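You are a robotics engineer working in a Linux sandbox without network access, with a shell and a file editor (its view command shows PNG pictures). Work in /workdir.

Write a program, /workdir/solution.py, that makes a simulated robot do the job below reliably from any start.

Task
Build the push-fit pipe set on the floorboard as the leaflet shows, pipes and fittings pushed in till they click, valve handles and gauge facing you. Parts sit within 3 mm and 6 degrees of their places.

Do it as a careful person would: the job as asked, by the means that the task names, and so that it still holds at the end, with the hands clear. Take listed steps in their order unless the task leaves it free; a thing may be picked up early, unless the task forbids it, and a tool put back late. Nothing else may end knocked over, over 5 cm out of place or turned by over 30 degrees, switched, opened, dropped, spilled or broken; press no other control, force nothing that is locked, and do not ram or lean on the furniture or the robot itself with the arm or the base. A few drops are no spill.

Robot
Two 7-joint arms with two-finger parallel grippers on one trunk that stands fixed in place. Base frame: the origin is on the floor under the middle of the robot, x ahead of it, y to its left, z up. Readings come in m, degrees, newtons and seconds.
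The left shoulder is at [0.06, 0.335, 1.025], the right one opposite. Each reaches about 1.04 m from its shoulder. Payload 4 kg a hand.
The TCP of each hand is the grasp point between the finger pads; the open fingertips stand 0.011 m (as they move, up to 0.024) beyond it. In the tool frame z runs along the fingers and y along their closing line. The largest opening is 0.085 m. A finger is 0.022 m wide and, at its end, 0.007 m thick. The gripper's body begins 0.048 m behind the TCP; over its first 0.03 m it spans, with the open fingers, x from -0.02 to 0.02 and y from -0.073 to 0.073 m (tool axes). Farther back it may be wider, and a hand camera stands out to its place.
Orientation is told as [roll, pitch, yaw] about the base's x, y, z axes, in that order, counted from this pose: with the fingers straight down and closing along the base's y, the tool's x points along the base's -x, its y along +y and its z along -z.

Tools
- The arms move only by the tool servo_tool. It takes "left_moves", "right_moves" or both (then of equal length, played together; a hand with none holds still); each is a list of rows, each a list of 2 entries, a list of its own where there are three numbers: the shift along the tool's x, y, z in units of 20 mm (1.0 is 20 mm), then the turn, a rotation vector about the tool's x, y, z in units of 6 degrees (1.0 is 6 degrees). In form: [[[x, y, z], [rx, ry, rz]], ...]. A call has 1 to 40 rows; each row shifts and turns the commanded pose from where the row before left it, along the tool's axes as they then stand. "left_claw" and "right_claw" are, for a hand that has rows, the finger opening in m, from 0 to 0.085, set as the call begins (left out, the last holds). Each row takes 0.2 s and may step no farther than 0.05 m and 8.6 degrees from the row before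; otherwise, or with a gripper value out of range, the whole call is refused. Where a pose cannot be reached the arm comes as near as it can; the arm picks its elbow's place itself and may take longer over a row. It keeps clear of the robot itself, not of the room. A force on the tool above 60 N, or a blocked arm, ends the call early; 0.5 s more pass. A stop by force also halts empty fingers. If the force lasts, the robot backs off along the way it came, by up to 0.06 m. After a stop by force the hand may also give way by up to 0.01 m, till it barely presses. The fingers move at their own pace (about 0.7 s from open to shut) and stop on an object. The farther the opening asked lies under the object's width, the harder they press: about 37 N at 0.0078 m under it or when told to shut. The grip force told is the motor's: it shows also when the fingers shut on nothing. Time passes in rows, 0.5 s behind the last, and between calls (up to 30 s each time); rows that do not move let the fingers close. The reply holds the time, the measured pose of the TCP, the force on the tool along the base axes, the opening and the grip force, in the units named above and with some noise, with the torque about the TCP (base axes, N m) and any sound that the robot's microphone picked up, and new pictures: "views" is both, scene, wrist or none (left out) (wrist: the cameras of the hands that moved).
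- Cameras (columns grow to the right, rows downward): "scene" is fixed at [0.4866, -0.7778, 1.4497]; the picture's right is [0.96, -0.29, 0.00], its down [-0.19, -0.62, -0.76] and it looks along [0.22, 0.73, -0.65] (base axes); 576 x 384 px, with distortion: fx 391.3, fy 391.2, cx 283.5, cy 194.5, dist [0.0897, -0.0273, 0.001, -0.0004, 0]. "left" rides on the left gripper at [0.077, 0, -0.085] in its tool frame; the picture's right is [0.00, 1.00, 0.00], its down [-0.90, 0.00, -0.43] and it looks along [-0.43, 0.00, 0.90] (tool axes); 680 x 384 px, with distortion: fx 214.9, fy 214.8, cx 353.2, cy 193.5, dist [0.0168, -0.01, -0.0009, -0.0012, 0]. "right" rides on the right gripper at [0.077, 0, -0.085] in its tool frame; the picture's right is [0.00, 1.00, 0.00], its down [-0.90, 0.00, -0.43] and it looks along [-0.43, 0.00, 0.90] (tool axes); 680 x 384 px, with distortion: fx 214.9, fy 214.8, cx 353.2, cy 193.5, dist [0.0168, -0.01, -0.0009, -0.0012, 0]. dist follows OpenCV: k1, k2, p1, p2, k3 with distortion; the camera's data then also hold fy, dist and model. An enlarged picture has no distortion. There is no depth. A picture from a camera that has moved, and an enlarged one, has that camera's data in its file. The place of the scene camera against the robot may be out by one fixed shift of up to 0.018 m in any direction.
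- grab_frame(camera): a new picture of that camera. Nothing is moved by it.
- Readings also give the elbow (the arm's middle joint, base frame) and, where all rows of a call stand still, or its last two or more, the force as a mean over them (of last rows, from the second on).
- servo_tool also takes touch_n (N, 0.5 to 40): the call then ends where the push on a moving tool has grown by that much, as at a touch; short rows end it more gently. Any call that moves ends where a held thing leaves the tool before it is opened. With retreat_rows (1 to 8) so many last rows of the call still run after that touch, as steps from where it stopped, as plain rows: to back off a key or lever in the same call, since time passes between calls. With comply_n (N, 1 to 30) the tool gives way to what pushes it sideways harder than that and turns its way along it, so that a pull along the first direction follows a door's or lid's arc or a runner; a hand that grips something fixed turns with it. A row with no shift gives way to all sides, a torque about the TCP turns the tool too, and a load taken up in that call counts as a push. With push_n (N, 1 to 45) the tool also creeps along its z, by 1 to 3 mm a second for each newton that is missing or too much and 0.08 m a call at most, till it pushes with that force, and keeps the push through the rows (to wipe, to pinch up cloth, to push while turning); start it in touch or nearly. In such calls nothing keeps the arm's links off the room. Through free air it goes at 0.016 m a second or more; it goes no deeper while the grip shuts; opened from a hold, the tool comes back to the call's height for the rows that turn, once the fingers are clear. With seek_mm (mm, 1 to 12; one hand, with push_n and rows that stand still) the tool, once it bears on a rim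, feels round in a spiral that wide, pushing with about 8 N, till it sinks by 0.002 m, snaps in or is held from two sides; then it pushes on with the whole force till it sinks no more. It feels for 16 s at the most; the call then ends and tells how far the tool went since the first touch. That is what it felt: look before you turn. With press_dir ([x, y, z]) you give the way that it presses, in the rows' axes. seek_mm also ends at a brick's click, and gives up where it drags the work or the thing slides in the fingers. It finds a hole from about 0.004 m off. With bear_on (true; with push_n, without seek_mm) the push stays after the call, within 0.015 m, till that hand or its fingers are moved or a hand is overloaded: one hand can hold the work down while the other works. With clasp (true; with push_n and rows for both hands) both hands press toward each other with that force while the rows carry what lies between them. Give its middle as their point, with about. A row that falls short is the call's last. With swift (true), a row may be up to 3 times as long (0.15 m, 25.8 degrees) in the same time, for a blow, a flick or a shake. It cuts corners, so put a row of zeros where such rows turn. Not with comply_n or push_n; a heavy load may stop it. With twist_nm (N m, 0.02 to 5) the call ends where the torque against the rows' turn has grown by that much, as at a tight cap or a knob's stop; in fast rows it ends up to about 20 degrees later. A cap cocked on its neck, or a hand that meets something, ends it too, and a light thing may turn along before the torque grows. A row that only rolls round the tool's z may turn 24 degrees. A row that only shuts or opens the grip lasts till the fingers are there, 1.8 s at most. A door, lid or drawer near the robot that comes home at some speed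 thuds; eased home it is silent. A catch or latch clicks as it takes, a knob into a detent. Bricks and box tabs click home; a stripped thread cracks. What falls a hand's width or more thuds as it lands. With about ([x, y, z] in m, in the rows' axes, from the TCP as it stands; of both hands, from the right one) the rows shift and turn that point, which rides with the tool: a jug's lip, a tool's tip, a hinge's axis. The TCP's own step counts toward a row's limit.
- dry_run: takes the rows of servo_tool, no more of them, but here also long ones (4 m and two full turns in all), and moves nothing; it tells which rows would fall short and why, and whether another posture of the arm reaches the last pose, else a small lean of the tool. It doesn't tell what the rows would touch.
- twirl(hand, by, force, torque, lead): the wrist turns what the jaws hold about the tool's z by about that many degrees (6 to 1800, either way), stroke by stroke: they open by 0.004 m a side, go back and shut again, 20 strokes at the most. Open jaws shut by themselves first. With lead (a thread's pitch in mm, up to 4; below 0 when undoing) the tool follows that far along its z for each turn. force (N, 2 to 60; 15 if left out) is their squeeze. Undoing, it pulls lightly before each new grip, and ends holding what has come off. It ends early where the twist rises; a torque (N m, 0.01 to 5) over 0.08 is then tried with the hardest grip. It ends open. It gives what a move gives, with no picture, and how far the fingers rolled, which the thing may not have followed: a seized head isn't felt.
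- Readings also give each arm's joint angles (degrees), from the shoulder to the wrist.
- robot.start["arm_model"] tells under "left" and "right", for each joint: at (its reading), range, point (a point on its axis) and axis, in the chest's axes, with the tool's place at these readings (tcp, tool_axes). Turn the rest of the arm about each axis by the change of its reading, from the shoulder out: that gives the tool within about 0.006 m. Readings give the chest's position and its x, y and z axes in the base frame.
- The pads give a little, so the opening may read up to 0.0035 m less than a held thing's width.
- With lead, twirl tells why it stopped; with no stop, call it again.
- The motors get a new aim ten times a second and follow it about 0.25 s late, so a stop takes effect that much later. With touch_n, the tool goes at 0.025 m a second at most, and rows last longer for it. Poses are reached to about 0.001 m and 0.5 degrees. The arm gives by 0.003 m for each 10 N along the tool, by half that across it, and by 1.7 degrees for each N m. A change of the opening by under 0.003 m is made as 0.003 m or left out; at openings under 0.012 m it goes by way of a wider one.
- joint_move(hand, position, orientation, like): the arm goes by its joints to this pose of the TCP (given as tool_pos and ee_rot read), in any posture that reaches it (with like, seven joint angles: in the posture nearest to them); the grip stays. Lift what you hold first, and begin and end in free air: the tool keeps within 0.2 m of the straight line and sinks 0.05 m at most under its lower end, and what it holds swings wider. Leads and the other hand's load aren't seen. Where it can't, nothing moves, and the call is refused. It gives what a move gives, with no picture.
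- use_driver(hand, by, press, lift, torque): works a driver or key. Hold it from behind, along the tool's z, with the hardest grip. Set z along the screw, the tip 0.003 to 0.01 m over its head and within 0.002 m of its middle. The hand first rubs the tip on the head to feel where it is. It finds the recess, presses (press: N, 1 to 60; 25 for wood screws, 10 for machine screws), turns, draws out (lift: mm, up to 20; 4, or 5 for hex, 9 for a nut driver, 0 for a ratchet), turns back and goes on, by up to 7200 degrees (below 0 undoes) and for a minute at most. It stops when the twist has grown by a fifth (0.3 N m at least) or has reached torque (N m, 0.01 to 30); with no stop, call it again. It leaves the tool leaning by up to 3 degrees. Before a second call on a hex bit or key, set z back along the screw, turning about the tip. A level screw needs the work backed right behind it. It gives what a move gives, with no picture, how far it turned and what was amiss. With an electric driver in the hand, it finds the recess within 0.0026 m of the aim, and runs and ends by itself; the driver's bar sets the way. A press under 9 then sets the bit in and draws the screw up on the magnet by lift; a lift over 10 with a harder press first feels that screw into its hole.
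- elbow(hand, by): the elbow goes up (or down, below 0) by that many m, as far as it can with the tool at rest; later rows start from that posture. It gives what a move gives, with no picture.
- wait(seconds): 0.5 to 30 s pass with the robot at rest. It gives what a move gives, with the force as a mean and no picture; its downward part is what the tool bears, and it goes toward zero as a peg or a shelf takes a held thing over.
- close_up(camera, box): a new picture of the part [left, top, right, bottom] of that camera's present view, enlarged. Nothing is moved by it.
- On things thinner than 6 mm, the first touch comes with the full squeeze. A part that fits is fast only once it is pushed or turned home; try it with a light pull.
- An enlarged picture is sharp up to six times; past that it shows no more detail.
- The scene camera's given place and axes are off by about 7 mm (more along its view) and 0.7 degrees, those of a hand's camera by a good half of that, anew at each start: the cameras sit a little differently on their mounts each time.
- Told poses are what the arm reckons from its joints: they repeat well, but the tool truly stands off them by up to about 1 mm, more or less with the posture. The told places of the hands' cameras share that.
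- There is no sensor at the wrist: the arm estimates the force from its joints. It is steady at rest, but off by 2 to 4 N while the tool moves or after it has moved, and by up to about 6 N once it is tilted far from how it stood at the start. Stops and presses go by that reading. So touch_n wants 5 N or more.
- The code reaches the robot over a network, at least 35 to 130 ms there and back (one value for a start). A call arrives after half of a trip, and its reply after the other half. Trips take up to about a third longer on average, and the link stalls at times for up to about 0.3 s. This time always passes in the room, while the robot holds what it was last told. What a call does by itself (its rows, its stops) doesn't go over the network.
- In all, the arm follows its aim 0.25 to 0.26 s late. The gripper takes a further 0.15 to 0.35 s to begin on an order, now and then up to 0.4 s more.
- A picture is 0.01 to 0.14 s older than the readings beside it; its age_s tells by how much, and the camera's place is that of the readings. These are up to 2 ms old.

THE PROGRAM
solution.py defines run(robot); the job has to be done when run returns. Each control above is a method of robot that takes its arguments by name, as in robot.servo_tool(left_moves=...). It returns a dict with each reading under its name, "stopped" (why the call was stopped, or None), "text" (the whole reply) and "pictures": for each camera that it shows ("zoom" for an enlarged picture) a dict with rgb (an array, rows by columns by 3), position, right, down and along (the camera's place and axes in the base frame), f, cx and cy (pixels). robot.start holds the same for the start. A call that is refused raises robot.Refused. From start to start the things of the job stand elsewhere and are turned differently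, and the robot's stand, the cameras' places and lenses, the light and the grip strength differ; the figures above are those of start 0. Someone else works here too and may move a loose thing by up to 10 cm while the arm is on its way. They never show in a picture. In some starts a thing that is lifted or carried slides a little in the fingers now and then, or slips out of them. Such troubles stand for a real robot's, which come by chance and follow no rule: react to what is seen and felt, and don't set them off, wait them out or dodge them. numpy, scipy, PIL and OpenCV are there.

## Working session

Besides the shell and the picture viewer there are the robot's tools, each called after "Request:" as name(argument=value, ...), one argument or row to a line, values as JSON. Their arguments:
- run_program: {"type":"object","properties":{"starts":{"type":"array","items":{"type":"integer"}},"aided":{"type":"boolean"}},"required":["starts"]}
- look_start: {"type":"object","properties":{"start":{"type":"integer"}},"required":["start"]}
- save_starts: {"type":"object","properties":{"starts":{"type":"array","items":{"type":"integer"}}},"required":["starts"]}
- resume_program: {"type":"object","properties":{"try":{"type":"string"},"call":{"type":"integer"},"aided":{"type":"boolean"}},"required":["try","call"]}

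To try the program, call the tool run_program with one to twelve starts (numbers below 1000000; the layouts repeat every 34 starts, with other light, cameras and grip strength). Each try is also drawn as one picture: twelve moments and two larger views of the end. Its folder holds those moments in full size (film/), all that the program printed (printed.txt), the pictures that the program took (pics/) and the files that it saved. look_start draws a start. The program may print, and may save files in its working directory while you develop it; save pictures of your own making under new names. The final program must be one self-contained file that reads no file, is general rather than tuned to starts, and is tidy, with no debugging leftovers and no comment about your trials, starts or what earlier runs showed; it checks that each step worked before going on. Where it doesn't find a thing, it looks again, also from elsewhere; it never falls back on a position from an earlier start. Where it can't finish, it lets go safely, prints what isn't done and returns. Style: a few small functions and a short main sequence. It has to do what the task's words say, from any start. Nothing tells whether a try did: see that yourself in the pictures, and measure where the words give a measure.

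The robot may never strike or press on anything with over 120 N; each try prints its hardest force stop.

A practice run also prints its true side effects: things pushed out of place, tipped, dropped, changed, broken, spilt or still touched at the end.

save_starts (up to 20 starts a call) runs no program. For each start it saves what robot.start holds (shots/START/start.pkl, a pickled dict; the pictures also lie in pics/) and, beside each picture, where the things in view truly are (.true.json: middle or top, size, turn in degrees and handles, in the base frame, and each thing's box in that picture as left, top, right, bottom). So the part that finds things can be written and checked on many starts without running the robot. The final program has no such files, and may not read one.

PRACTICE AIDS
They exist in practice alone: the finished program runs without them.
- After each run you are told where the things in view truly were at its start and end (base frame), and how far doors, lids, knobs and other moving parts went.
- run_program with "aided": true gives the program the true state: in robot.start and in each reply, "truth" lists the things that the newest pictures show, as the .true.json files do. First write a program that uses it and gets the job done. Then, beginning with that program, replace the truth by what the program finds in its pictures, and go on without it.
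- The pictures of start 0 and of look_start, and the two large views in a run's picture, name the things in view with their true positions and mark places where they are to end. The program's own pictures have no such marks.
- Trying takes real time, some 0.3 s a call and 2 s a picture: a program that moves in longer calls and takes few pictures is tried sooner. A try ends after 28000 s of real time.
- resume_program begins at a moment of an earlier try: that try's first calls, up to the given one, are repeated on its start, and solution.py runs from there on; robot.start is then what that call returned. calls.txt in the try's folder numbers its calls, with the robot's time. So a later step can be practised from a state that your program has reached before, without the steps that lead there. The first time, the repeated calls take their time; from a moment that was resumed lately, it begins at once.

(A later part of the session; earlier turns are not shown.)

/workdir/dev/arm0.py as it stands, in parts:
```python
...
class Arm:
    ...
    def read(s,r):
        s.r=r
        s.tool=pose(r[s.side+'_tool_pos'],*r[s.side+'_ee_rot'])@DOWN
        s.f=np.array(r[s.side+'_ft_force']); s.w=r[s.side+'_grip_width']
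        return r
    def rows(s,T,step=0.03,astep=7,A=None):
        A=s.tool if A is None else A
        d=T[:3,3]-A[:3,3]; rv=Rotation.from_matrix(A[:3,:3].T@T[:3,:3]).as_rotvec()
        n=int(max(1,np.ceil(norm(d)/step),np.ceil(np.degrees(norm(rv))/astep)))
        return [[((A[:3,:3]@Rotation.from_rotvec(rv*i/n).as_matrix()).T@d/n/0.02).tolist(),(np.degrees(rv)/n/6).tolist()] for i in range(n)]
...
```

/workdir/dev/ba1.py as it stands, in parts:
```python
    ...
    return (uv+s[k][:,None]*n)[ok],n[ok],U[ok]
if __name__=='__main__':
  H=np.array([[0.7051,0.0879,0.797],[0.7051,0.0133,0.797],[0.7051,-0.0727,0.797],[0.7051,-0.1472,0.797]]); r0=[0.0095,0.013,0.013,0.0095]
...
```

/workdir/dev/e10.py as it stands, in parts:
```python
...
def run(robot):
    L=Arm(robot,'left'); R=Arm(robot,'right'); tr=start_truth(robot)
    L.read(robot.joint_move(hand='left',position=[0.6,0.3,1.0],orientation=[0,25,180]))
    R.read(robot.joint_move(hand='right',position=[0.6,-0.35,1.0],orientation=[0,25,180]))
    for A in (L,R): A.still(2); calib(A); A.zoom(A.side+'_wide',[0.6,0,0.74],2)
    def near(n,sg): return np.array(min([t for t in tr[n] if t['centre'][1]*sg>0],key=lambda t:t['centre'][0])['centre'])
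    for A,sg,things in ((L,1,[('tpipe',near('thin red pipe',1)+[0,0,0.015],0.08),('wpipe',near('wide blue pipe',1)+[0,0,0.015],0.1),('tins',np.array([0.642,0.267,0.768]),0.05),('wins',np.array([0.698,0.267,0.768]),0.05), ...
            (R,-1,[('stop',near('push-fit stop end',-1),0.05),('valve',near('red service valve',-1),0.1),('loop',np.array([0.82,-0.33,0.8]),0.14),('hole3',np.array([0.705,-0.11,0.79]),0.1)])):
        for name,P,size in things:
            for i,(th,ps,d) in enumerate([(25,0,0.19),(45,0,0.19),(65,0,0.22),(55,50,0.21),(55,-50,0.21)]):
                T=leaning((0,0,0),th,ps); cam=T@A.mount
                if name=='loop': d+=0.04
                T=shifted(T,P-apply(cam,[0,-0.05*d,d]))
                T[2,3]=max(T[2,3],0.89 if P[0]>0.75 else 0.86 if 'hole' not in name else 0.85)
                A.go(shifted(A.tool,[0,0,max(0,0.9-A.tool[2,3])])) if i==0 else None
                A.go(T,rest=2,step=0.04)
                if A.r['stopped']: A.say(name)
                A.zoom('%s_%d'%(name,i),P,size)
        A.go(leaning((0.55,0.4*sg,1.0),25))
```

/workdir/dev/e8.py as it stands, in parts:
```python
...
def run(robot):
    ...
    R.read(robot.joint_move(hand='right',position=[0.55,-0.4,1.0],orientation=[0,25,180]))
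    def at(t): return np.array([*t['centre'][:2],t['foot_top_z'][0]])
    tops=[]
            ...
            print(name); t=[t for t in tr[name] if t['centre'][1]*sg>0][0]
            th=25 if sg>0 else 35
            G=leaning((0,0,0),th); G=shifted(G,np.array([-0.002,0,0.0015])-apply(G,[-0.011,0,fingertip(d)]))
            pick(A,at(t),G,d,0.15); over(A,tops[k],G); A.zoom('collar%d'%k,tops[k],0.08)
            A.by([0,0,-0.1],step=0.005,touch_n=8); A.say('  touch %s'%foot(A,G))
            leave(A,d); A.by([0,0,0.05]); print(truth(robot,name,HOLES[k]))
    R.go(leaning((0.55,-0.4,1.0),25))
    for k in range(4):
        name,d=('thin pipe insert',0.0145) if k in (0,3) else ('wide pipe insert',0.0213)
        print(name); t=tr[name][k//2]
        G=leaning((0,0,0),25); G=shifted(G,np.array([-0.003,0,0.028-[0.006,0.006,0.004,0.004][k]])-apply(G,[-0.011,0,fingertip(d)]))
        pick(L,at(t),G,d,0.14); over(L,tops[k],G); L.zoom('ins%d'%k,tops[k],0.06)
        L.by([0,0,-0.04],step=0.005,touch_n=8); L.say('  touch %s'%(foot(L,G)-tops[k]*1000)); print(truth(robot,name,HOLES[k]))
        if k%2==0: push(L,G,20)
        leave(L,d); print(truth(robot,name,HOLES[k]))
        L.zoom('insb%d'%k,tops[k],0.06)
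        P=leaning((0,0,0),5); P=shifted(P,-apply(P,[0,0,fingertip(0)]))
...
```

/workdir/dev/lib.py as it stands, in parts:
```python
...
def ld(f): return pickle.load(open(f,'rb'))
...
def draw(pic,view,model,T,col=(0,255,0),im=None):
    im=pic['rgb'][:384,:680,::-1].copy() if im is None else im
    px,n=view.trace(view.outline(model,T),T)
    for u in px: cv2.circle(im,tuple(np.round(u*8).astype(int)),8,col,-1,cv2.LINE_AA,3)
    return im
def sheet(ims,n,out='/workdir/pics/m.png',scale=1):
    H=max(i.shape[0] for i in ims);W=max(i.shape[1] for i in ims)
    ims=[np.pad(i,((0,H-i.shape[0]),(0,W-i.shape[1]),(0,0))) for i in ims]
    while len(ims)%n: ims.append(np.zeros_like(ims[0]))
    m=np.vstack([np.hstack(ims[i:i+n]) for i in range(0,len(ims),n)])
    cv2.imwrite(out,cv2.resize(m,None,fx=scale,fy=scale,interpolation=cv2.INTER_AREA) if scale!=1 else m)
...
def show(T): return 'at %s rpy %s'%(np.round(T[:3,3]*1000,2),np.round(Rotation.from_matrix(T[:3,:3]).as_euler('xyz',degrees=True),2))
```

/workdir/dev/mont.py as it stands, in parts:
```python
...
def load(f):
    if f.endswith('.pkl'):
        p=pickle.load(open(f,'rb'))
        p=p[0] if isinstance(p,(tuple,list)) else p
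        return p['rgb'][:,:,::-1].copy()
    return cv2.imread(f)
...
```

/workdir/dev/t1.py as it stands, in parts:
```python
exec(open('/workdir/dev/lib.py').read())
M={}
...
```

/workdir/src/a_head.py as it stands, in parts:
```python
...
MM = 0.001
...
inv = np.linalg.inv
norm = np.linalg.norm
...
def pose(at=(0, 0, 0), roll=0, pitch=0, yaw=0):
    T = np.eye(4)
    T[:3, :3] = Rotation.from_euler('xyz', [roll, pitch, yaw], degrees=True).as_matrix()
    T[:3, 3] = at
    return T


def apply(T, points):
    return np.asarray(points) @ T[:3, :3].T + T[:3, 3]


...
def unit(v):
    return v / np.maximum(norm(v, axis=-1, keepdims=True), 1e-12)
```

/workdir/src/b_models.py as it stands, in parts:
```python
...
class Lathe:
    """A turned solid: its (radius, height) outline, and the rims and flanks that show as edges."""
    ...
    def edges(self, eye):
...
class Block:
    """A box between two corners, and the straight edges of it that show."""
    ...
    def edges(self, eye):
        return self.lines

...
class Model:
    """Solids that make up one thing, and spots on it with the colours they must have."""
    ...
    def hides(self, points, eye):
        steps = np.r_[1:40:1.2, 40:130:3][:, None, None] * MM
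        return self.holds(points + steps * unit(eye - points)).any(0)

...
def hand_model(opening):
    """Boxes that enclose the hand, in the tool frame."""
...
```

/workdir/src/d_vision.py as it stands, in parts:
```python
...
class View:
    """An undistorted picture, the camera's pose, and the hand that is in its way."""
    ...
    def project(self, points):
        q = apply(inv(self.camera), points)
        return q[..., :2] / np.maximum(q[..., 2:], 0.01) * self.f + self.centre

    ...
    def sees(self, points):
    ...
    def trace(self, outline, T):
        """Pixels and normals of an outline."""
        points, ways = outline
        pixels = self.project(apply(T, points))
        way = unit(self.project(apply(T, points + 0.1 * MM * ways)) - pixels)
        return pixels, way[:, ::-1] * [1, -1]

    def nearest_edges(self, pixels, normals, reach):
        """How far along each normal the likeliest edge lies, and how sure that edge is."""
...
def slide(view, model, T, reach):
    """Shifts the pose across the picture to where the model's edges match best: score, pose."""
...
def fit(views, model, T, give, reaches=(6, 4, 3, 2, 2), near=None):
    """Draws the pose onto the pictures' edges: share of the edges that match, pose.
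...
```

View /workdir/pics/m.png

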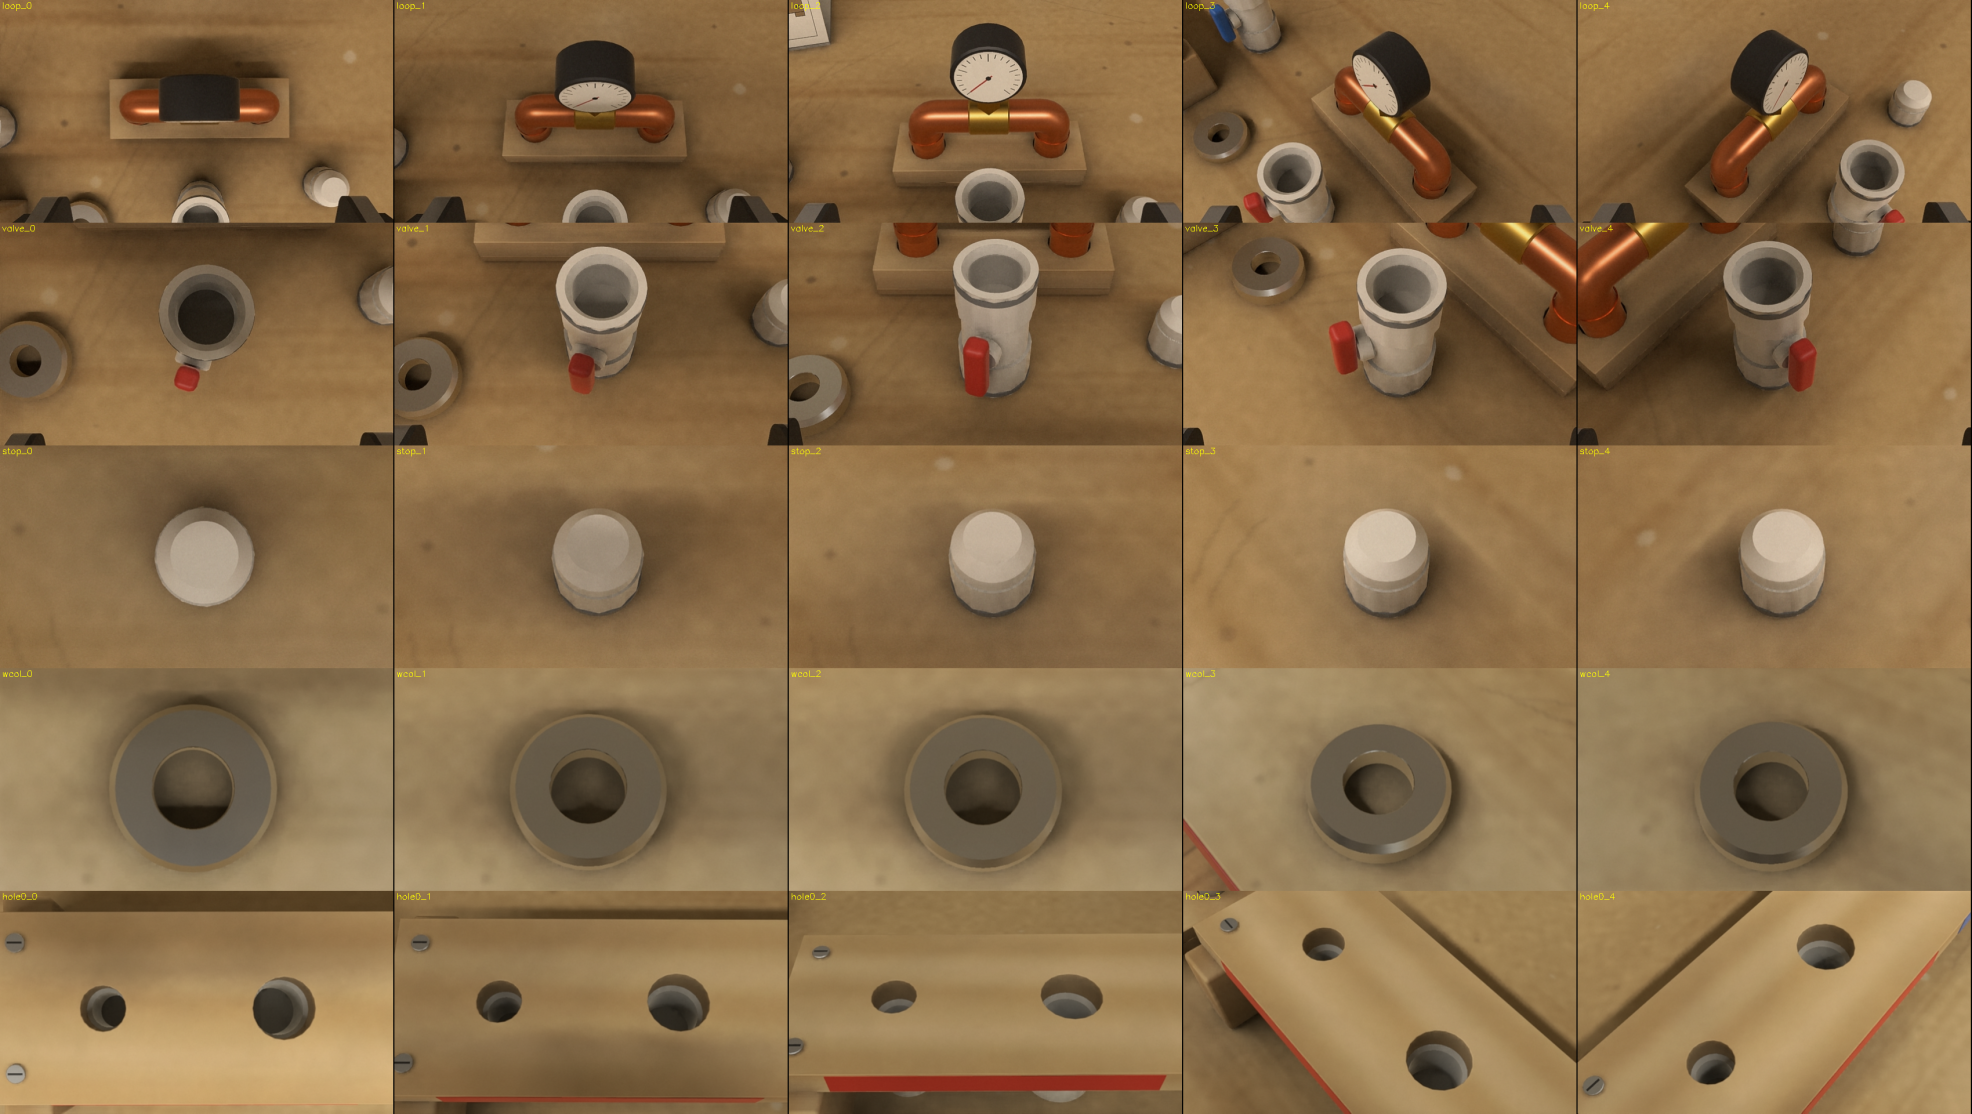

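```bash
cd /workdir && cat > dev/models0.py <<'EOF'
def pipe(r,bore,L):
    return Model([Lathe([(bore,0),(r,0),(r,L),(bore,L)],[(r,L-0.5),(bore,L),(r,34),(r,35.5)],[(r,20,L-1)])])
def insert(r,fl,disc):
    return Model([Lathe([(0,0),(r,0),(r,25),(fl,25),(fl,28),(0,28)],[(disc,28),(fl-0.75,28),(fl,27),(fl,25),(r,19),(r,17)],[(r,11,25)])])
def collar(h,r):
    return Model([Lathe([(h,0),(r,0),(r,8),(r-2.1,11),(h,11)],[(h,11),(r-2.1,11),(r,8),(r,0),(h,0)],[(r,0,8)])])
stop=Model([Lathe([(0,0),(14,0),(14,19.5),(13.3,19.5),(13.3,26),(9.3,31),(0,31)],[(9.3,31),(13.3,26),(14,19.5),(14,4),(14,1)],[(14,1,19),(13.3,20,26)])])
valve=Model([Lathe([(0,0),(17.5,0),(17.5,22),(16,22),(16,50),(17.5,50),(17.5,72),(14,72),(11.4,68),(11.4,50),(0,50)],[(17.5,72),(14,72),(17.5,68),(17.5,50),(17.5,22),(17.5,4),(17.5,1),(11.4,68)],[(17.5,1,22),(16,23,49),(17.5,50,72)]),
   Block((-31.5,-4.5,22),(-23,4.5,50),[[(-31.5,-3,49.5),(-31.5,3,49.5)]]),
   Lathe([(0,22),(4.5,22),(4.5,50),(0,50)],[],[(5,24,48)],pose((-0.0275,0,0)))])
leg=lambda s: Lathe([(0,0),(11,0),(11,24),(12,24),(12,44),(0,44)],[(12,24),(12,28)],[(11,11,24),(11.5,29,36)],pose((0,s*0.043,0)))
loop=Model([Lathe([(0,-11),(21.5,-11),(21.5,11),(0,11)],[(21.5,-11),(21.5,11),(19.5,11)],[(21.5,-10,10)],pose((0,0,0.090),pitch=-90)),
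   Lathe([(0,-50),(11,-50),(11,-13),(12.5,-13),(12.5,13),(11,13),(11,50),(0,50)],[(12.5,-13),(12.5,13)],[(11,-36,-14),(11,14,36),(12.5,-13,13)],pose((0,0,0.044),roll=90)),leg(-1),leg(1)])
board=Model([Lathe([(r,-12),(r+8,-12),(r+8,0),(r,0)],[(r,0)],[],pose((0,y*MM,0))) for r,y in ((9.5,118),(13,43),(13,-43),(9.5,-118))]+[Lathe([(0,0),(1,0),(1,1)],[(4,1)],[],pose((x*MM,y*MM,0))) for x in (-27,27) for y in (-154,154)]
   +[Block((0,0,0),(0,0,0),[[(x,-160,0),(x,160,0)]]) for x in (-37.5,37.5)]+[Block((0,0,0),(0,0,0),[[(-35,y,0),(35,y,0)]]) for y in (-163,163)])
MODELS=dict(tpipe=pipe(7.5,5.6,88),wpipe=pipe(11,8.8,112),tins=insert(5.3,7.25,4.3),wins=insert(8.4,10.65,7.5),tcol=collar(8.5,20.5),wcol=collar(12,24),stop=stop,valve=valve,loop=loop,hole0=board,hole3=board)
EOF
cat > dev/refine.py <<'EOF'
exec(open('/workdir/dev/lib.py').read()); exec(open('/workdir/dev/models0.py').read())
NAMES=dict(tpipe='thin red pipe',wpipe='wide blue pipe',tins='thin pipe insert',wins='wide pipe insert',tcol='thin pipe collar',wcol='wide pipe collar',stop='push-fit stop end',valve='red service valve')
def instance(run,name):
    side='left' if name in('tpipe','wpipe','tins','wins','tcol','wcol','hole0') else 'right'
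    mount=ld(f'{run}/{side}_mount.pk'); ps=[ld(f'{run}/{name}_{i}.pkl') for i in range(5)]
    vs=[View(p,T@mount,hand_model(w),T) for p,T,w,_ in ps]
    if name=='loop': T=pose((0.82,-0.33,0.746))
    elif 'hole' in name: T=pose((0.705,-0.03,0.798))
    else:
        st=int(run.split('start')[1]); ts=[t for t in json.load(open(f'shots/{st}/pics/000_scene.true.json'))['things'] if t['name']==NAMES[name]]
        t=min(ts,key=lambda t:norm(vs[0].project(t['centre'])-[340,192])); T=pose([*t['centre'][:2],t['foot_top_z'][0]],yaw=t['yaw']+90)
        if name=='valve': T=T@pose((0.007,0,0))
    return ps,vs,T
def edges_of(m,eye):
    for si,s in enumerate(m.solids):
        es=s.edges(apply(inv(s.at),eye)); nr=len(getattr(s,'rims',[]))
        for k,e in enumerate(es):
            ei=k if k<nr or isinstance(s,Block) else nr+(k-nr)//2
            rad=unit(e[:,:3]*[1,1,0]); R=s.at[:3,:3]
            yield si,ei,apply(s.at,e[:,:3]),e[:,3:]@R.T,rad@R.T,np.tile(R[:,2],(len(e),1))
def refine(name,runs,draw_=False):
    m=MODELS[name]; rows=[]; keys={}; ims=[]
    def K(k): return keys.setdefault(k,len(keys))
    for run in runs:
        ps,vs,T0=instance(run,name)
        T=slide(vs[0],m,T0,0.008)[1]
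        s,T=fit(vs,m,T,(.005,.005,.005,.1,.1,3),(8,6,4,3,3))
        print(name,run,round(s,2),show(T),'vs',show(T0))
        for vi,(p,v) in enumerate(zip(ps,vs)):
            sv,Tv=fit([v],m,T,(.001,.001,.0003,.02,.02,.02),(4,3,3)); ims.append(draw(p[0],v,m,Tv))
            eye=apply(inv(Tv),v.eye)
            for si,ei,P,W,rad,ax in edges_of(m,eye):
                ok=~m.hides(P,eye)&v.sees(apply(Tv,P))
                if ok.sum()<3: continue
                P,W,rad,ax=P[ok],W[ok],rad[ok],ax[ok]
                px,n=v.trace((P,W),Tv); off,sure=v.nearest_edges(px,n,5)
                d=lambda D:((v.project(apply(Tv,P+D*1e-4))-px)*n).sum(1)*10
                cols={('r',si,ei):d(rad),('z',si,ei):d(ax)}
                for a in range(3):
                    cols['s',si,a]=d(np.eye(3)[a]); cols['p',run,a]=d(np.eye(3)[a]); cols['v',run,vi,a]=d(np.eye(3)[a])
                base=sum(d(np.eye(3)[a])*((inv(T)@Tv)[a,3]*1000) for a in range(3))
                for i in range(len(P)): rows.append(({K(k):c[i] for k,c in cols.items()},off[i]+base[i],sure[i]))
    J=np.zeros((len(rows),len(keys)))
    for i,(c,_,_) in enumerate(rows):
        for k,x in c.items(): J[i,k]=x
    o=np.array([r[1] for r in rows]); su=np.array([r[2] for r in rows])
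    pri=np.array([{'r':1,'z':1,'s':2,'p':3,'v':0.25}[k[0]] if not (k[0]=='s' and k[1]==0) and not (k[0]=='z' and k[1:]==(0,0) and name!='loop') else 1e-3 for k in keys])
    x=np.zeros(len(keys))
    for it in range(8):
        r=o-J@x; w=su/(1+(r/(2 if it<3 else 0.7))**2)*0.2
        H=J.T*w@J+np.diag(1/pri**2); x=np.linalg.solve(H,J.T*w@o)
    sd=np.sqrt(np.diag(np.linalg.inv(H)))
    for si,s in enumerate(m.solids):
        if ('s',si,0) not in keys: continue
        print(' solid',si,'at',s.at[:3,3]*1000+[x[keys['s',si,a]] for a in range(3)])
        if isinstance(s,Block): continue
        ds=[('rim',norm(r[0,:2])*1000,r[0,2]*1000) for r in s.rims]+[('flank',f[0]*1000,f[1]*1000) for f in s.flanks]
        for ei,(t,r,z) in enumerate(ds):
            if ('r',si,ei) not in keys: continue
            a,b=keys['r',si,ei],keys['z',si,ei]; sel=J[:,a]!=0
            print('   %s r %.2f->%.2f (%.2f) z %.2f->%.2f (%.2f) n %d good %.2f'%(t,r,r+x[a],sd[a],z,z+x[b],sd[b],sel.sum(),np.mean((su*(abs(o-J@x)<1))[sel])))
    return ims
if __name__=='__main__':
    ims=[]
    for n in sys.argv[1:]: ims+=refine(n,['runs/016_start2','runs/016_start7'])[:5:2]
    sheet(ims,3)
EOF
python3 dev/refine.py loop valve stop hole0
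```

```text
loop runs/016_start2 0.54 at [ 825.23 -329.88  745.01] rpy [-0.02 -0.34  0.37] vs at [ 820. -330.  746.] rpy [0. 0. 0.]
loop runs/016_start7 0.59 at [ 825.4  -330.51  744.25] rpy [-0.01 -0.38  0.1 ] vs at [ 820. -330.  746.] rpy [0. 0. 0.]
 solid 0 at [ 0. -0. 90.]
   rim r 21.50->21.19 (0.07) z -11.00->-10.82 (0.51) n 593 good 0.92
   rim r 21.50->20.57 (0.06) z 11.00->10.79 (0.50) n 1130 good 0.47
   rim r 19.50->19.11 (0.04) z 11.00->10.95 (0.50) n 1020 good 0.94
   flank r 21.50->21.31 (0.05) z -10.00->-10.00 (1.00) n 340 good 0.95
 solid 1 at [ 0.015  0.035 45.81 ]
   rim r 12.50->11.35 (0.21) z -13.00->-12.97 (0.67) n 226 good 0.50
   rim r 12.50->11.47 (0.21) z 13.00->12.97 (0.67) n 250 good 0.45
   flank r 11.00->10.78 (0.07) z 14.00->14.00 (1.00) n 283 good 0.80
   flank r 12.50->12.04 (0.08) z -13.00->-13.00 (1.00) n 248 good 0.73
 solid 2 at [ -0.399 -43.025   1.456]
   rim r 12.00->11.81 (0.16) z 24.00->23.95 (0.75) n 237 good 0.36
   rim r 12.00->12.02 (0.14) z 28.00->28.41 (0.73) n 228 good 0.83
   flank r 11.00->10.98 (0.13) z 11.00->11.00 (1.00) n 66 good 0.86
 solid 3 at [-0.001 43.036  0.933]
   rim r 12.00->11.72 (0.22) z 24.00->23.61 (0.75) n 184 good 0.40
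   rim r 12.00->11.91 (0.26) z 28.00->28.62 (0.74) n 156 good 0.76
   flank r 11.00->10.95 (0.17) z 11.00->11.00 (1.00) n 58 good 0.93
valve runs/016_start2 0.55 at [ 768.72 -316.71  740.07] rpy [-0.02 -0.06 11.68] vs at [ 768.85 -316.54  740.  ] rpy [ 0.  0. 12.]
valve runs/016_start7 0.62 at [ 751.97 -330.76  739.84] rpy [  0.02  -0.04 -17.01] vs at [ 751.66 -330.16  740.  ] rpy [  0.   0. -18.]
 solid 0 at [-0.  0. -0.]
   rim r 17.50->17.38 (0.03) z 72.00->72.00 (0.00) n 920 good 0.92
   rim r 14.00->14.06 (0.03) z 72.00->72.05 (0.08) n 730 good 0.82
   rim r 17.50->17.58 (0.05) z 68.00->66.71 (0.13) n 488 good 0.78
   rim r 17.50->17.45 (0.07) z 50.00->50.52 (0.25) n 397 good 0.41
   rim r 17.50->17.39 (0.06) z 22.00->23.96 (0.20) n 382 good 0.61
   rim r 17.50->17.22 (0.08) z 4.00->3.98 (0.29) n 314 good 0.80
   rim r 17.50->17.28 (0.09) z 1.00->0.00 (0.30) n 314 good 0.56
   rim r 11.40->11.62 (0.03) z 68.00->68.35 (0.08) n 592 good 0.78
   flank r 17.50->17.34 (0.05) z 1.00->1.00 (1.00) n 257 good 0.86
   flank r 16.00->15.56 (0.06) z 23.00->23.00 (1.00) n 214 good 0.60
   flank r 17.50->17.40 (0.05) z 50.00->50.00 (1.00) n 360 good 0.60
 solid 1 at [ 0.121 -0.     1.259]
 solid 2 at [-26.869  -0.048  -0.   ]
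   flank r 5.00->5.11 (0.05) z 24.00->24.00 (1.00) n 276 good 0.65
stop runs/016_start2 0.5 at [ 556.47 -350.91  739.36] rpy [-0.03  0.01  1.  ] vs at [ 556. -351.  740.] rpy [0. 0. 1.]
stop runs/016_start7 0.49 at [ 623.79 -391.35  739.28] rpy [ -0.02   0.01 -13.  ] vs at [ 624. -391.  740.] rpy [  0.   0. -13.]
 solid 0 at [-0. -0.  0.]
   rim r 9.30->9.02 (0.03) z 31.00->31.00 (0.00) n 490 good 0.62
   rim r 13.30->13.08 (0.03) z 26.00->25.95 (0.11) n 700 good 0.72
   rim r 14.00->13.89 (0.03) z 19.50->19.97 (0.15) n 512 good 0.74
   rim r 14.00->13.85 (0.06) z 4.00->4.28 (0.26) n 310 good 0.68
   rim r 14.00->13.91 (0.07) z 1.00->0.02 (0.26) n 303 good 0.59
   flank r 14.00->13.95 (0.04) z 1.00->1.00 (1.00) n 288 good 0.66
   flank r 13.30->13.06 (0.06) z 20.00->20.00 (1.00) n 100 good 0.58
hole0 runs/016_start2 0.33 at [707.41 -29.19 797.67] rpy [ 0.   -0.01  0.1 ] vs at [705. -30. 798.] rpy [0. 0. 0.]
hole0 runs/016_start7 0.32 at [707.51 -29.83 797.94] rpy [-0.05 -0.02  0.09] vs at [705. -30. 798.] rpy [0. 0. 0.]
 solid 0 at [ -0. 118.  -0.]
   rim r 9.50->9.19 (0.07) z 0.00->-0.00 (0.00) n 500 good 0.23
 solid 1 at [-0.555 42.734  0.176]
   rim r 13.00->12.73 (0.05) z 0.00->0.04 (0.90) n 680 good 0.34
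 solid 5 at [-25.087 153.89    0.121]
   rim r 4.00->3.41 (0.18) z 1.00->1.03 (0.90) n 146 good 0.12
 solid 7 at [ 28.95  154.438  -0.329]
   rim r 4.00->3.12 (0.21) z 1.00->0.92 (0.90) n 165 good 0.10
 solid 8 at [ 1.552 -0.     0.301]
 solid 9 at [1.533 0.    0.493]
 solid 11 at [0.    1.215 0.391]
```

View /workdir/pics/m.png

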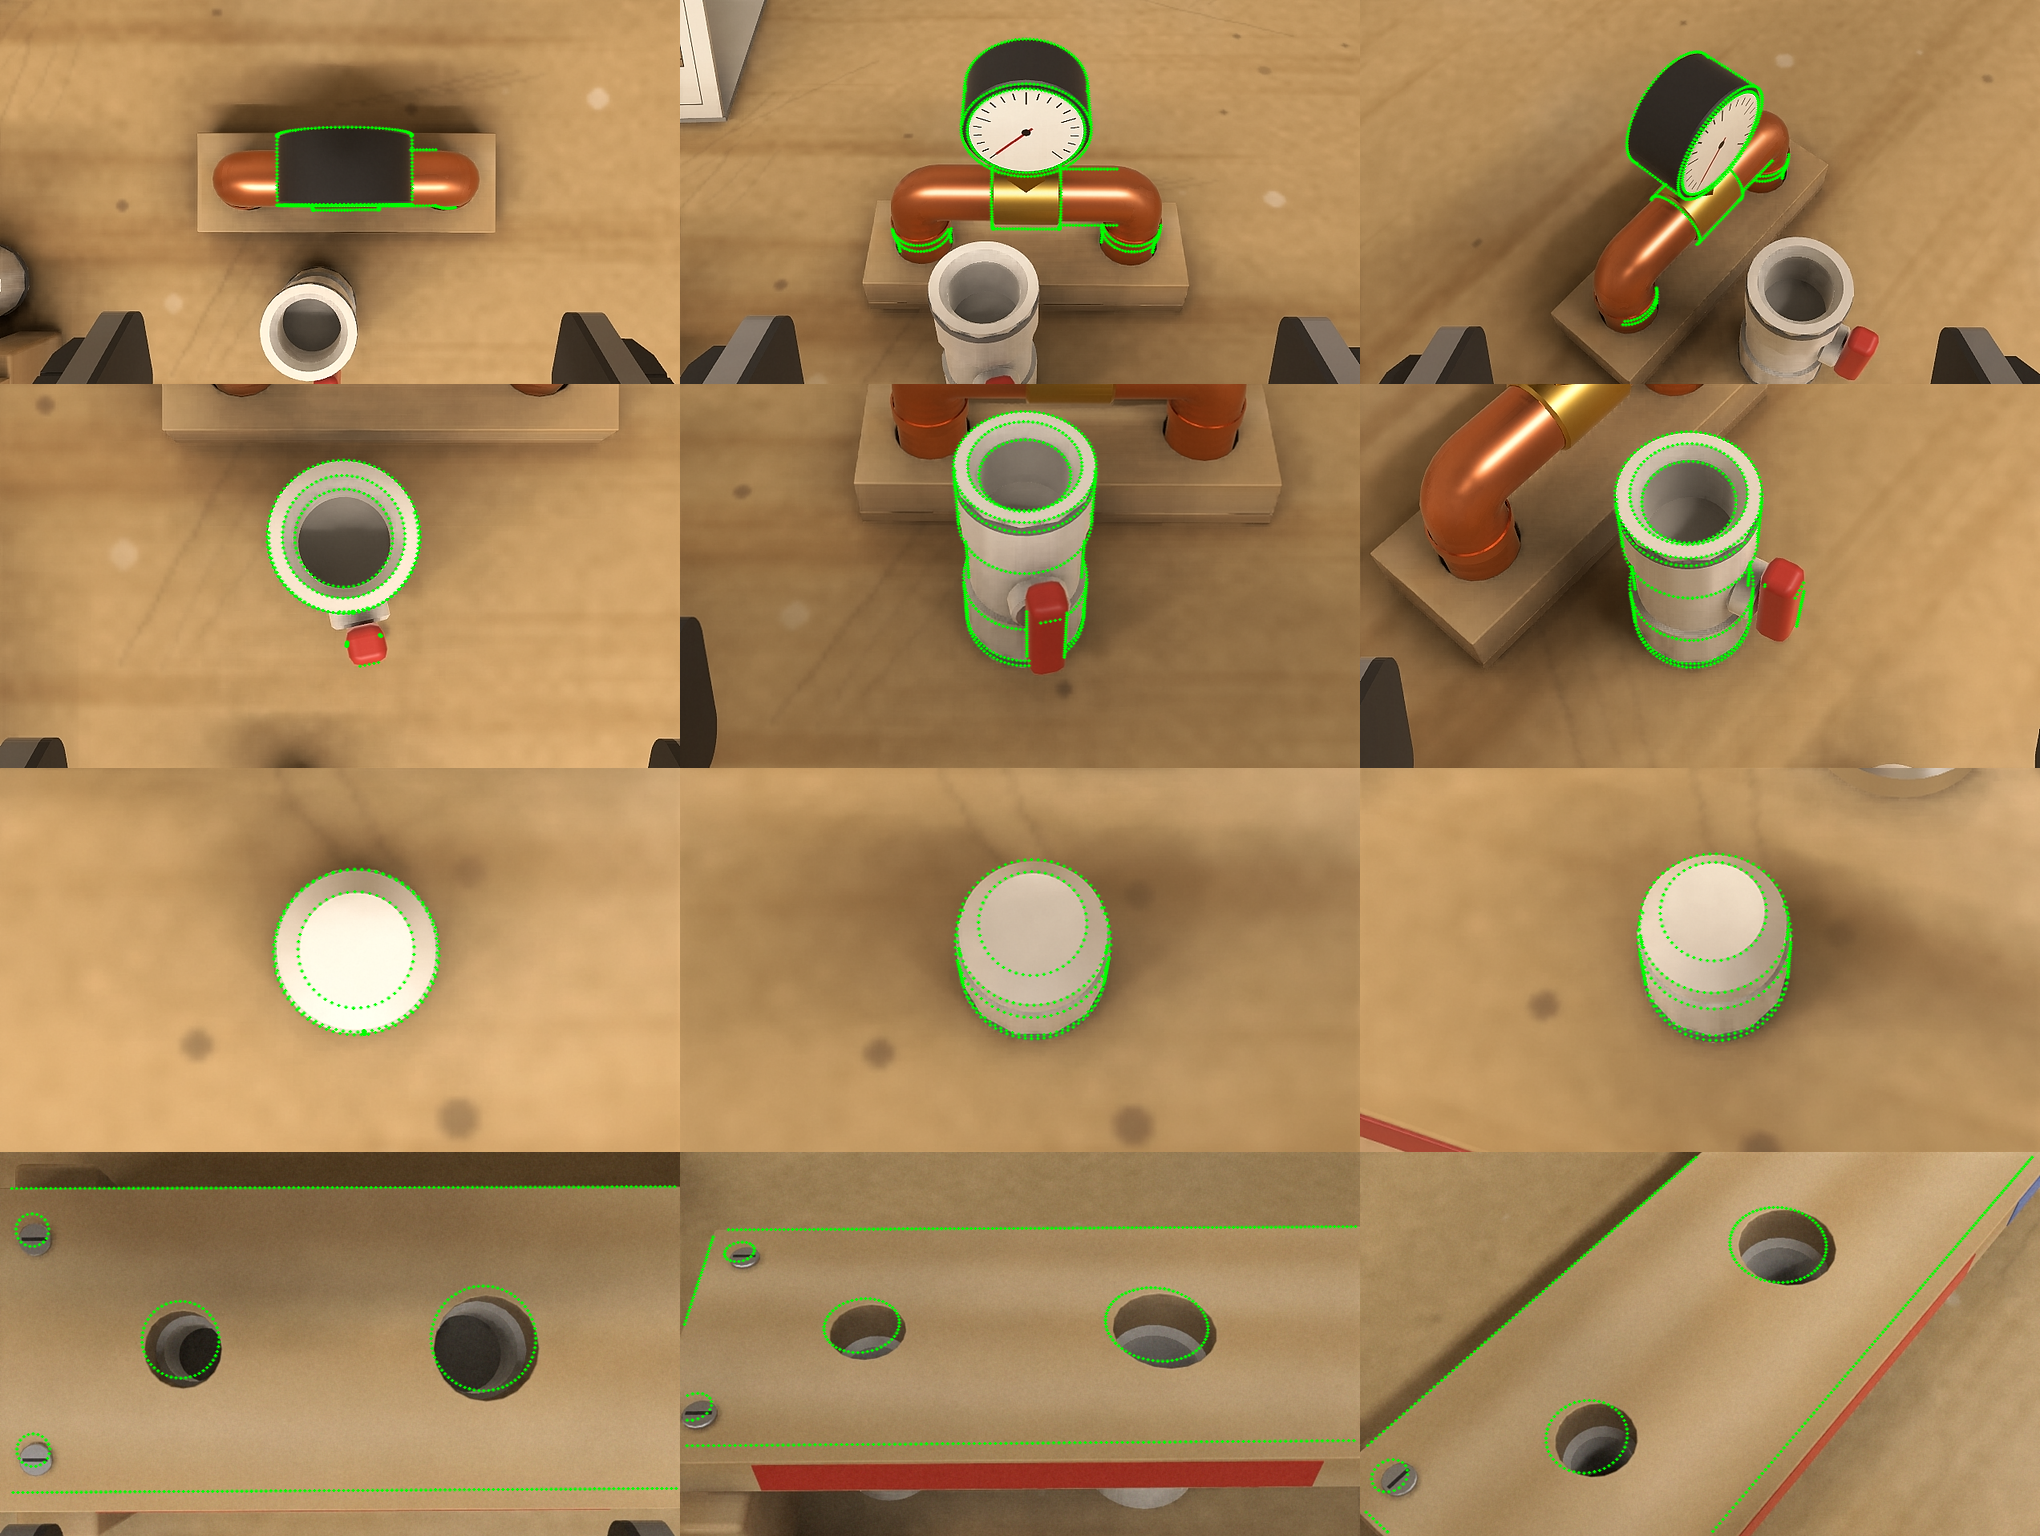

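```bash
cd /workdir && python3 - <<'EOF'
s=open('dev/models0.py').read()
s=s.replace("(-37.5,37.5)","(-40,40)").replace("(-163,163)","(-165,165)").replace("[(r,-12),(r+8,-12),(r+8,0),(r,0)],[(r,0)],[],pose((0,y*MM,0)))","[(r,0),(r+8,0),(r+8,12),(r,12)],[(r,12)],[],pose((0,y*MM,-0.012)))")
a=s.index("leg=lambda"); b=s.index("board=Model")
s=s[:a]+'''leg=lambda s: Lathe([(0,0),(11,0),(11,25),(12,25),(12,29),(11,29),(11,45),(0,45)],[(11,0),(12,25),(12,29)],[(11,1,25),(11,29,36)],pose((0,s*0.043,0)))
loop=Model([Lathe([(0,0),(21.2,0),(21.2,22),(0,22)],[(21.2,0),(19.1,22)],[(21.3,1,21)],pose((0.011,0,0.089),pitch=-90)),
   Lathe([(0,0),(11,0),(11,37),(12,37),(12,63),(11,63),(11,100),(0,100)],[(11.6,37),(11.6,63)],[(11,12,36),(11,64,88),(12,37,63)],pose((0,0.05,0.045),roll=90)),leg(-1),leg(1)])
'''+s[b:]
s=s.replace("[(9.3,31),(13.3,26),(14,19.5),(14,4),(14,1)],[(14,1,19),(13.3,20,26)]","[(9.0,31),(13.1,26),(13.9,20),(13.9,4.2),(13.9,0)],[(14,1,19),(13.1,20,26)]")
s=s.replace("[(17.5,72),(14,72),(17.5,68),(17.5,50),(17.5,22),(17.5,4),(17.5,1),(11.4,68)],[(17.5,1,22),(16,23,49),(17.5,50,72)]","[(17.4,72),(14,72),(17.5,66.7),(17.4,50),(17.4,24),(17.3,4),(17.3,0),(11.6,68.3)],[(17.4,1,22),(15.6,24,49),(17.4,50,72)]")
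open('dev/models0.py','w').write(s)
EOF
python3 dev/refine.py hole3 loop; python3 dev/refine.py tpipe wpipe tins wins tcol wcol
```

```text
hole3 runs/016_start2 0.79 at [704.58 -29.68 797.85] rpy [-0.04 -0.07 -0.05] vs at [705. -30. 798.] rpy [0. 0. 0.]
hole3 runs/016_start7 0.85 at [704.91 -30.59 797.51] rpy [-0.07 -0.14 -0.08] vs at [705. -30. 798.] rpy [0. 0. 0.]
 solid 2 at [ -0.005 -43.092 -11.891]
   rim r 13.00->12.95 (0.03) z 12.00->12.03 (0.91) n 680 good 0.98
 solid 3 at [   0.009 -118.048  -11.958]
   rim r 9.50->9.48 (0.03) z 12.00->12.01 (0.91) n 500 good 0.99
 solid 4 at [ -26.997 -153.948    0.236]
   rim r 4.00->3.96 (0.06) z 1.00->1.06 (0.91) n 156 good 0.68
 solid 6 at [  26.99  -154.022    0.094]
   rim r 4.00->4.00 (0.06) z 1.00->1.02 (0.91) n 168 good 0.83
 solid 8 at [ 0.09   0.    -0.603]
 solid 9 at [-0.086  0.     0.048]
 solid 10 at [-0.     0.157  0.179]
loop runs/016_start2 0.65 at [ 825.06 -329.88  746.17] rpy [-0.01 -0.22  0.16] vs at [ 820. -330.  746.] rpy [0. 0. 0.]
loop runs/016_start7 0.71 at [ 824.89 -330.51  745.49] rpy [-0.01 -0.13 -0.03] vs at [ 820. -330.  746.] rpy [0. 0. 0.]
 solid 0 at [11. -0. 89.]
   rim r 21.20->21.22 (0.07) z 0.00->0.16 (0.58) n 578 good 0.92
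   rim r 19.10->19.07 (0.04) z 22.00->21.91 (0.58) n 1000 good 0.92
   flank r 21.30->21.31 (0.05) z 1.00->1.00 (1.00) n 340 good 0.94
 solid 1 at [ 0.157 50.029 45.209]
   rim r 11.60->10.79 (0.21) z 37.00->37.04 (0.67) n 210 good 0.61
   rim r 11.60->10.97 (0.22) z 63.00->62.96 (0.67) n 215 good 0.53
   flank r 11.00->10.74 (0.06) z 12.00->12.00 (1.00) n 320 good 0.78
   flank r 11.00->10.78 (0.06) z 64.00->64.00 (1.00) n 321 good 0.77
   flank r 12.00->12.10 (0.08) z 37.00->37.00 (1.00) n 245 good 0.77
 solid 2 at [ -0.018 -43.004   1.222]
   rim r 11.00->10.49 (0.23) z 0.00->-0.13 (0.81) n 247 good 0.10
   rim r 12.00->11.86 (0.12) z 25.00->26.47 (0.67) n 248 good 0.57
   rim r 12.00->12.09 (0.11) z 29.00->27.97 (0.65) n 252 good 0.83
   flank r 11.00->10.93 (0.10) z 1.00->1.00 (1.00) n 176 good 0.58
   flank r 11.00->10.91 (0.19) z 29.00->29.00 (1.00) n 57 good 0.43
 solid 3 at [ 0.093 43.026  0.789]
   rim r 11.00->10.42 (0.23) z 0.00->0.10 (0.81) n 247 good 0.11
   rim r 12.00->11.89 (0.13) z 25.00->25.79 (0.71) n 246 good 0.32
   rim r 12.00->12.07 (0.12) z 29.00->28.32 (0.67) n 252 good 0.78
   flank r 11.00->10.90 (0.10) z 1.00->1.00 (1.00) n 179 good 0.59
   flank r 11.00->11.61 (0.23) z 29.00->29.00 (1.00) n 57 good 0.40
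tpipe runs/016_start2 0.82 at [774.77 225.   745.81] rpy [-0.04  0.01 -0.06] vs at [775. 225. 746.] rpy [0. 0. 0.]
tpipe runs/016_start7 0.09 at [778.88 229.24 749.67] rpy [-0.    0.01  0.02] vs at [775. 225. 746.] rpy [0. 0. 0.]
 solid 0 at [-0. -0.  0.]
   rim r 7.50->7.48 (0.04) z 87.50->87.50 (0.00) n 390 good 0.44
   rim r 5.60->5.64 (0.05) z 88.00->87.12 (0.14) n 290 good 0.40
   rim r 7.50->7.60 (0.08) z 34.00->33.97 (0.27) n 206 good 0.49
   rim r 7.50->7.52 (0.08) z 35.50->35.66 (0.28) n 206 good 0.48
   flank r 7.50->7.44 (0.03) z 20.00->20.00 (1.00) n 1120 good 0.54
wpipe runs/016_start2 0.81 at [834.77 225.06 746.08] rpy [-0.05 -0.06  0.01] vs at [835. 225. 746.] rpy [0. 0. 0.]
wpipe runs/016_start7 0.8 at [835.17 224.98 745.62] rpy [-0.02 -0.08 -0.  ] vs at [835. 225. 746.] rpy [0. 0. 0.]
 solid 0 at [-0. -0.  0.]
   rim r 11.00->10.94 (0.03) z 111.50->111.50 (0.00) n 580 good 0.95
   rim r 8.80->8.73 (0.03) z 112.00->111.15 (0.08) n 460 good 0.77
   rim r 11.00->11.12 (0.08) z 34.00->33.69 (0.25) n 256 good 0.87
   rim r 11.00->11.00 (0.08) z 35.50->35.50 (0.25) n 256 good 0.83
   flank r 11.00->10.95 (0.02) z 20.00->20.00 (1.00) n 1270 good 0.91
tins runs/016_start2 0.64 at [641.71 267.06 748.25] rpy [-0.   -0.01  0.  ] vs at [642. 267. 748.] rpy [0. 0. 0.]
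tins runs/016_start7 0.56 at [642.14 266.97 748.3 ] rpy [ 0.01 -0.   -0.  ] vs at [642. 267. 748.] rpy [0. 0. 0.]
 solid 0 at [0. 0. 0.]
   rim r 4.30->4.03 (0.03) z 28.00->28.00 (0.00) n 230 good 1.00
   rim r 6.50->6.57 (0.03) z 28.00->27.93 (0.12) n 340 good 0.56
   rim r 7.25->7.27 (0.03) z 27.00->26.61 (0.12) n 380 good 0.78
   rim r 7.25->7.30 (0.03) z 25.00->25.45 (0.18) n 266 good 0.80
   rim r 5.30->5.34 (0.15) z 19.00->19.07 (0.40) n 95 good 0.87
   rim r 5.30->5.52 (0.13) z 17.00->17.36 (0.35) n 112 good 0.78
   flank r 5.30->5.37 (0.07) z 11.00->11.00 (1.00) n 70 good 0.48
wins runs/016_start2 0.52 at [697.83 267.03 748.5 ] rpy [-0.01 -0.01 -0.  ] vs at [698. 267. 748.] rpy [0. 0. 0.]
wins runs/016_start7 0.48 at [698.02 266.93 748.62] rpy [-0.01 -0.01 -0.  ] vs at [698. 267. 748.] rpy [0. 0. 0.]
 solid 0 at [0. 0. 0.]
   rim r 7.50->7.13 (0.02) z 28.00->28.00 (0.00) n 390 good 1.00
   rim r 9.90->10.06 (0.03) z 28.00->27.95 (0.09) n 520 good 0.57
   rim r 10.65->10.76 (0.02) z 27.00->26.72 (0.09) n 560 good 0.81
   rim r 10.65->10.80 (0.03) z 25.00->25.53 (0.15) n 384 good 0.75
   rim r 8.40->8.53 (0.16) z 19.00->19.32 (0.34) n 120 good 0.81
   rim r 8.40->8.59 (0.13) z 17.00->17.34 (0.29) n 148 good 0.76
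   flank r 8.40->8.47 (0.08) z 11.00->11.00 (1.00) n 48 good 0.58
tcol runs/016_start2 0.64 at [697.86 350.81 740.  ] rpy [ 0.   -0.02 33.52] vs at [698. 351. 740.] rpy [ 0.  0. 33.]
tcol runs/016_start7 0.61 at [682.77 325.17 739.79] rpy [-0.01 -0.03 -3.  ] vs at [683. 325. 740.] rpy [ 0.  0. -3.]
 solid 0 at [ 0. -0. -0.]
   rim r 8.50->8.16 (0.03) z 11.00->11.00 (0.00) n 450 good 0.67
   rim r 18.40->18.50 (0.03) z 11.00->11.13 (0.10) n 960 good 0.91
   rim r 20.50->20.51 (0.03) z 8.00->7.97 (0.11) n 1070 good 0.74
   rim r 20.50->20.51 (0.05) z 0.00->0.21 (0.19) n 427 good 0.75
   rim r 8.50->8.07 (0.05) z 0.00->2.31 (0.18) n 253 good 0.87
   flank r 20.50->20.49 (0.05) z 0.00->0.00 (1.00) n 136 good 0.75
wcol runs/016_start2 0.65 at [554.38 378.51 740.04] rpy [0. 0. 2.] vs at [555. 379. 740.] rpy [0. 0. 2.]
wcol runs/016_start7 0.58 at [564.63 368.05 740.01] rpy [ 0.   -0.02  9.  ] vs at [565. 368. 740.] rpy [0. 0. 9.]
 solid 0 at [ 0. -0.  0.]
   rim r 12.00->11.72 (0.03) z 11.00->11.00 (0.00) n 630 good 0.70
   rim r 21.90->21.99 (0.04) z 11.00->10.58 (0.11) n 1150 good 0.89
   rim r 24.00->24.01 (0.05) z 8.00->7.49 (0.11) n 1260 good 0.79
   rim r 24.00->24.03 (0.06) z 0.00->-0.12 (0.24) n 464 good 0.70
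   rim r 12.00->11.56 (0.04) z 0.00->1.85 (0.19) n 402 good 0.94
   flank r 24.00->24.02 (0.06) z 0.00->-0.00 (1.00) n 130 good 0.74
```

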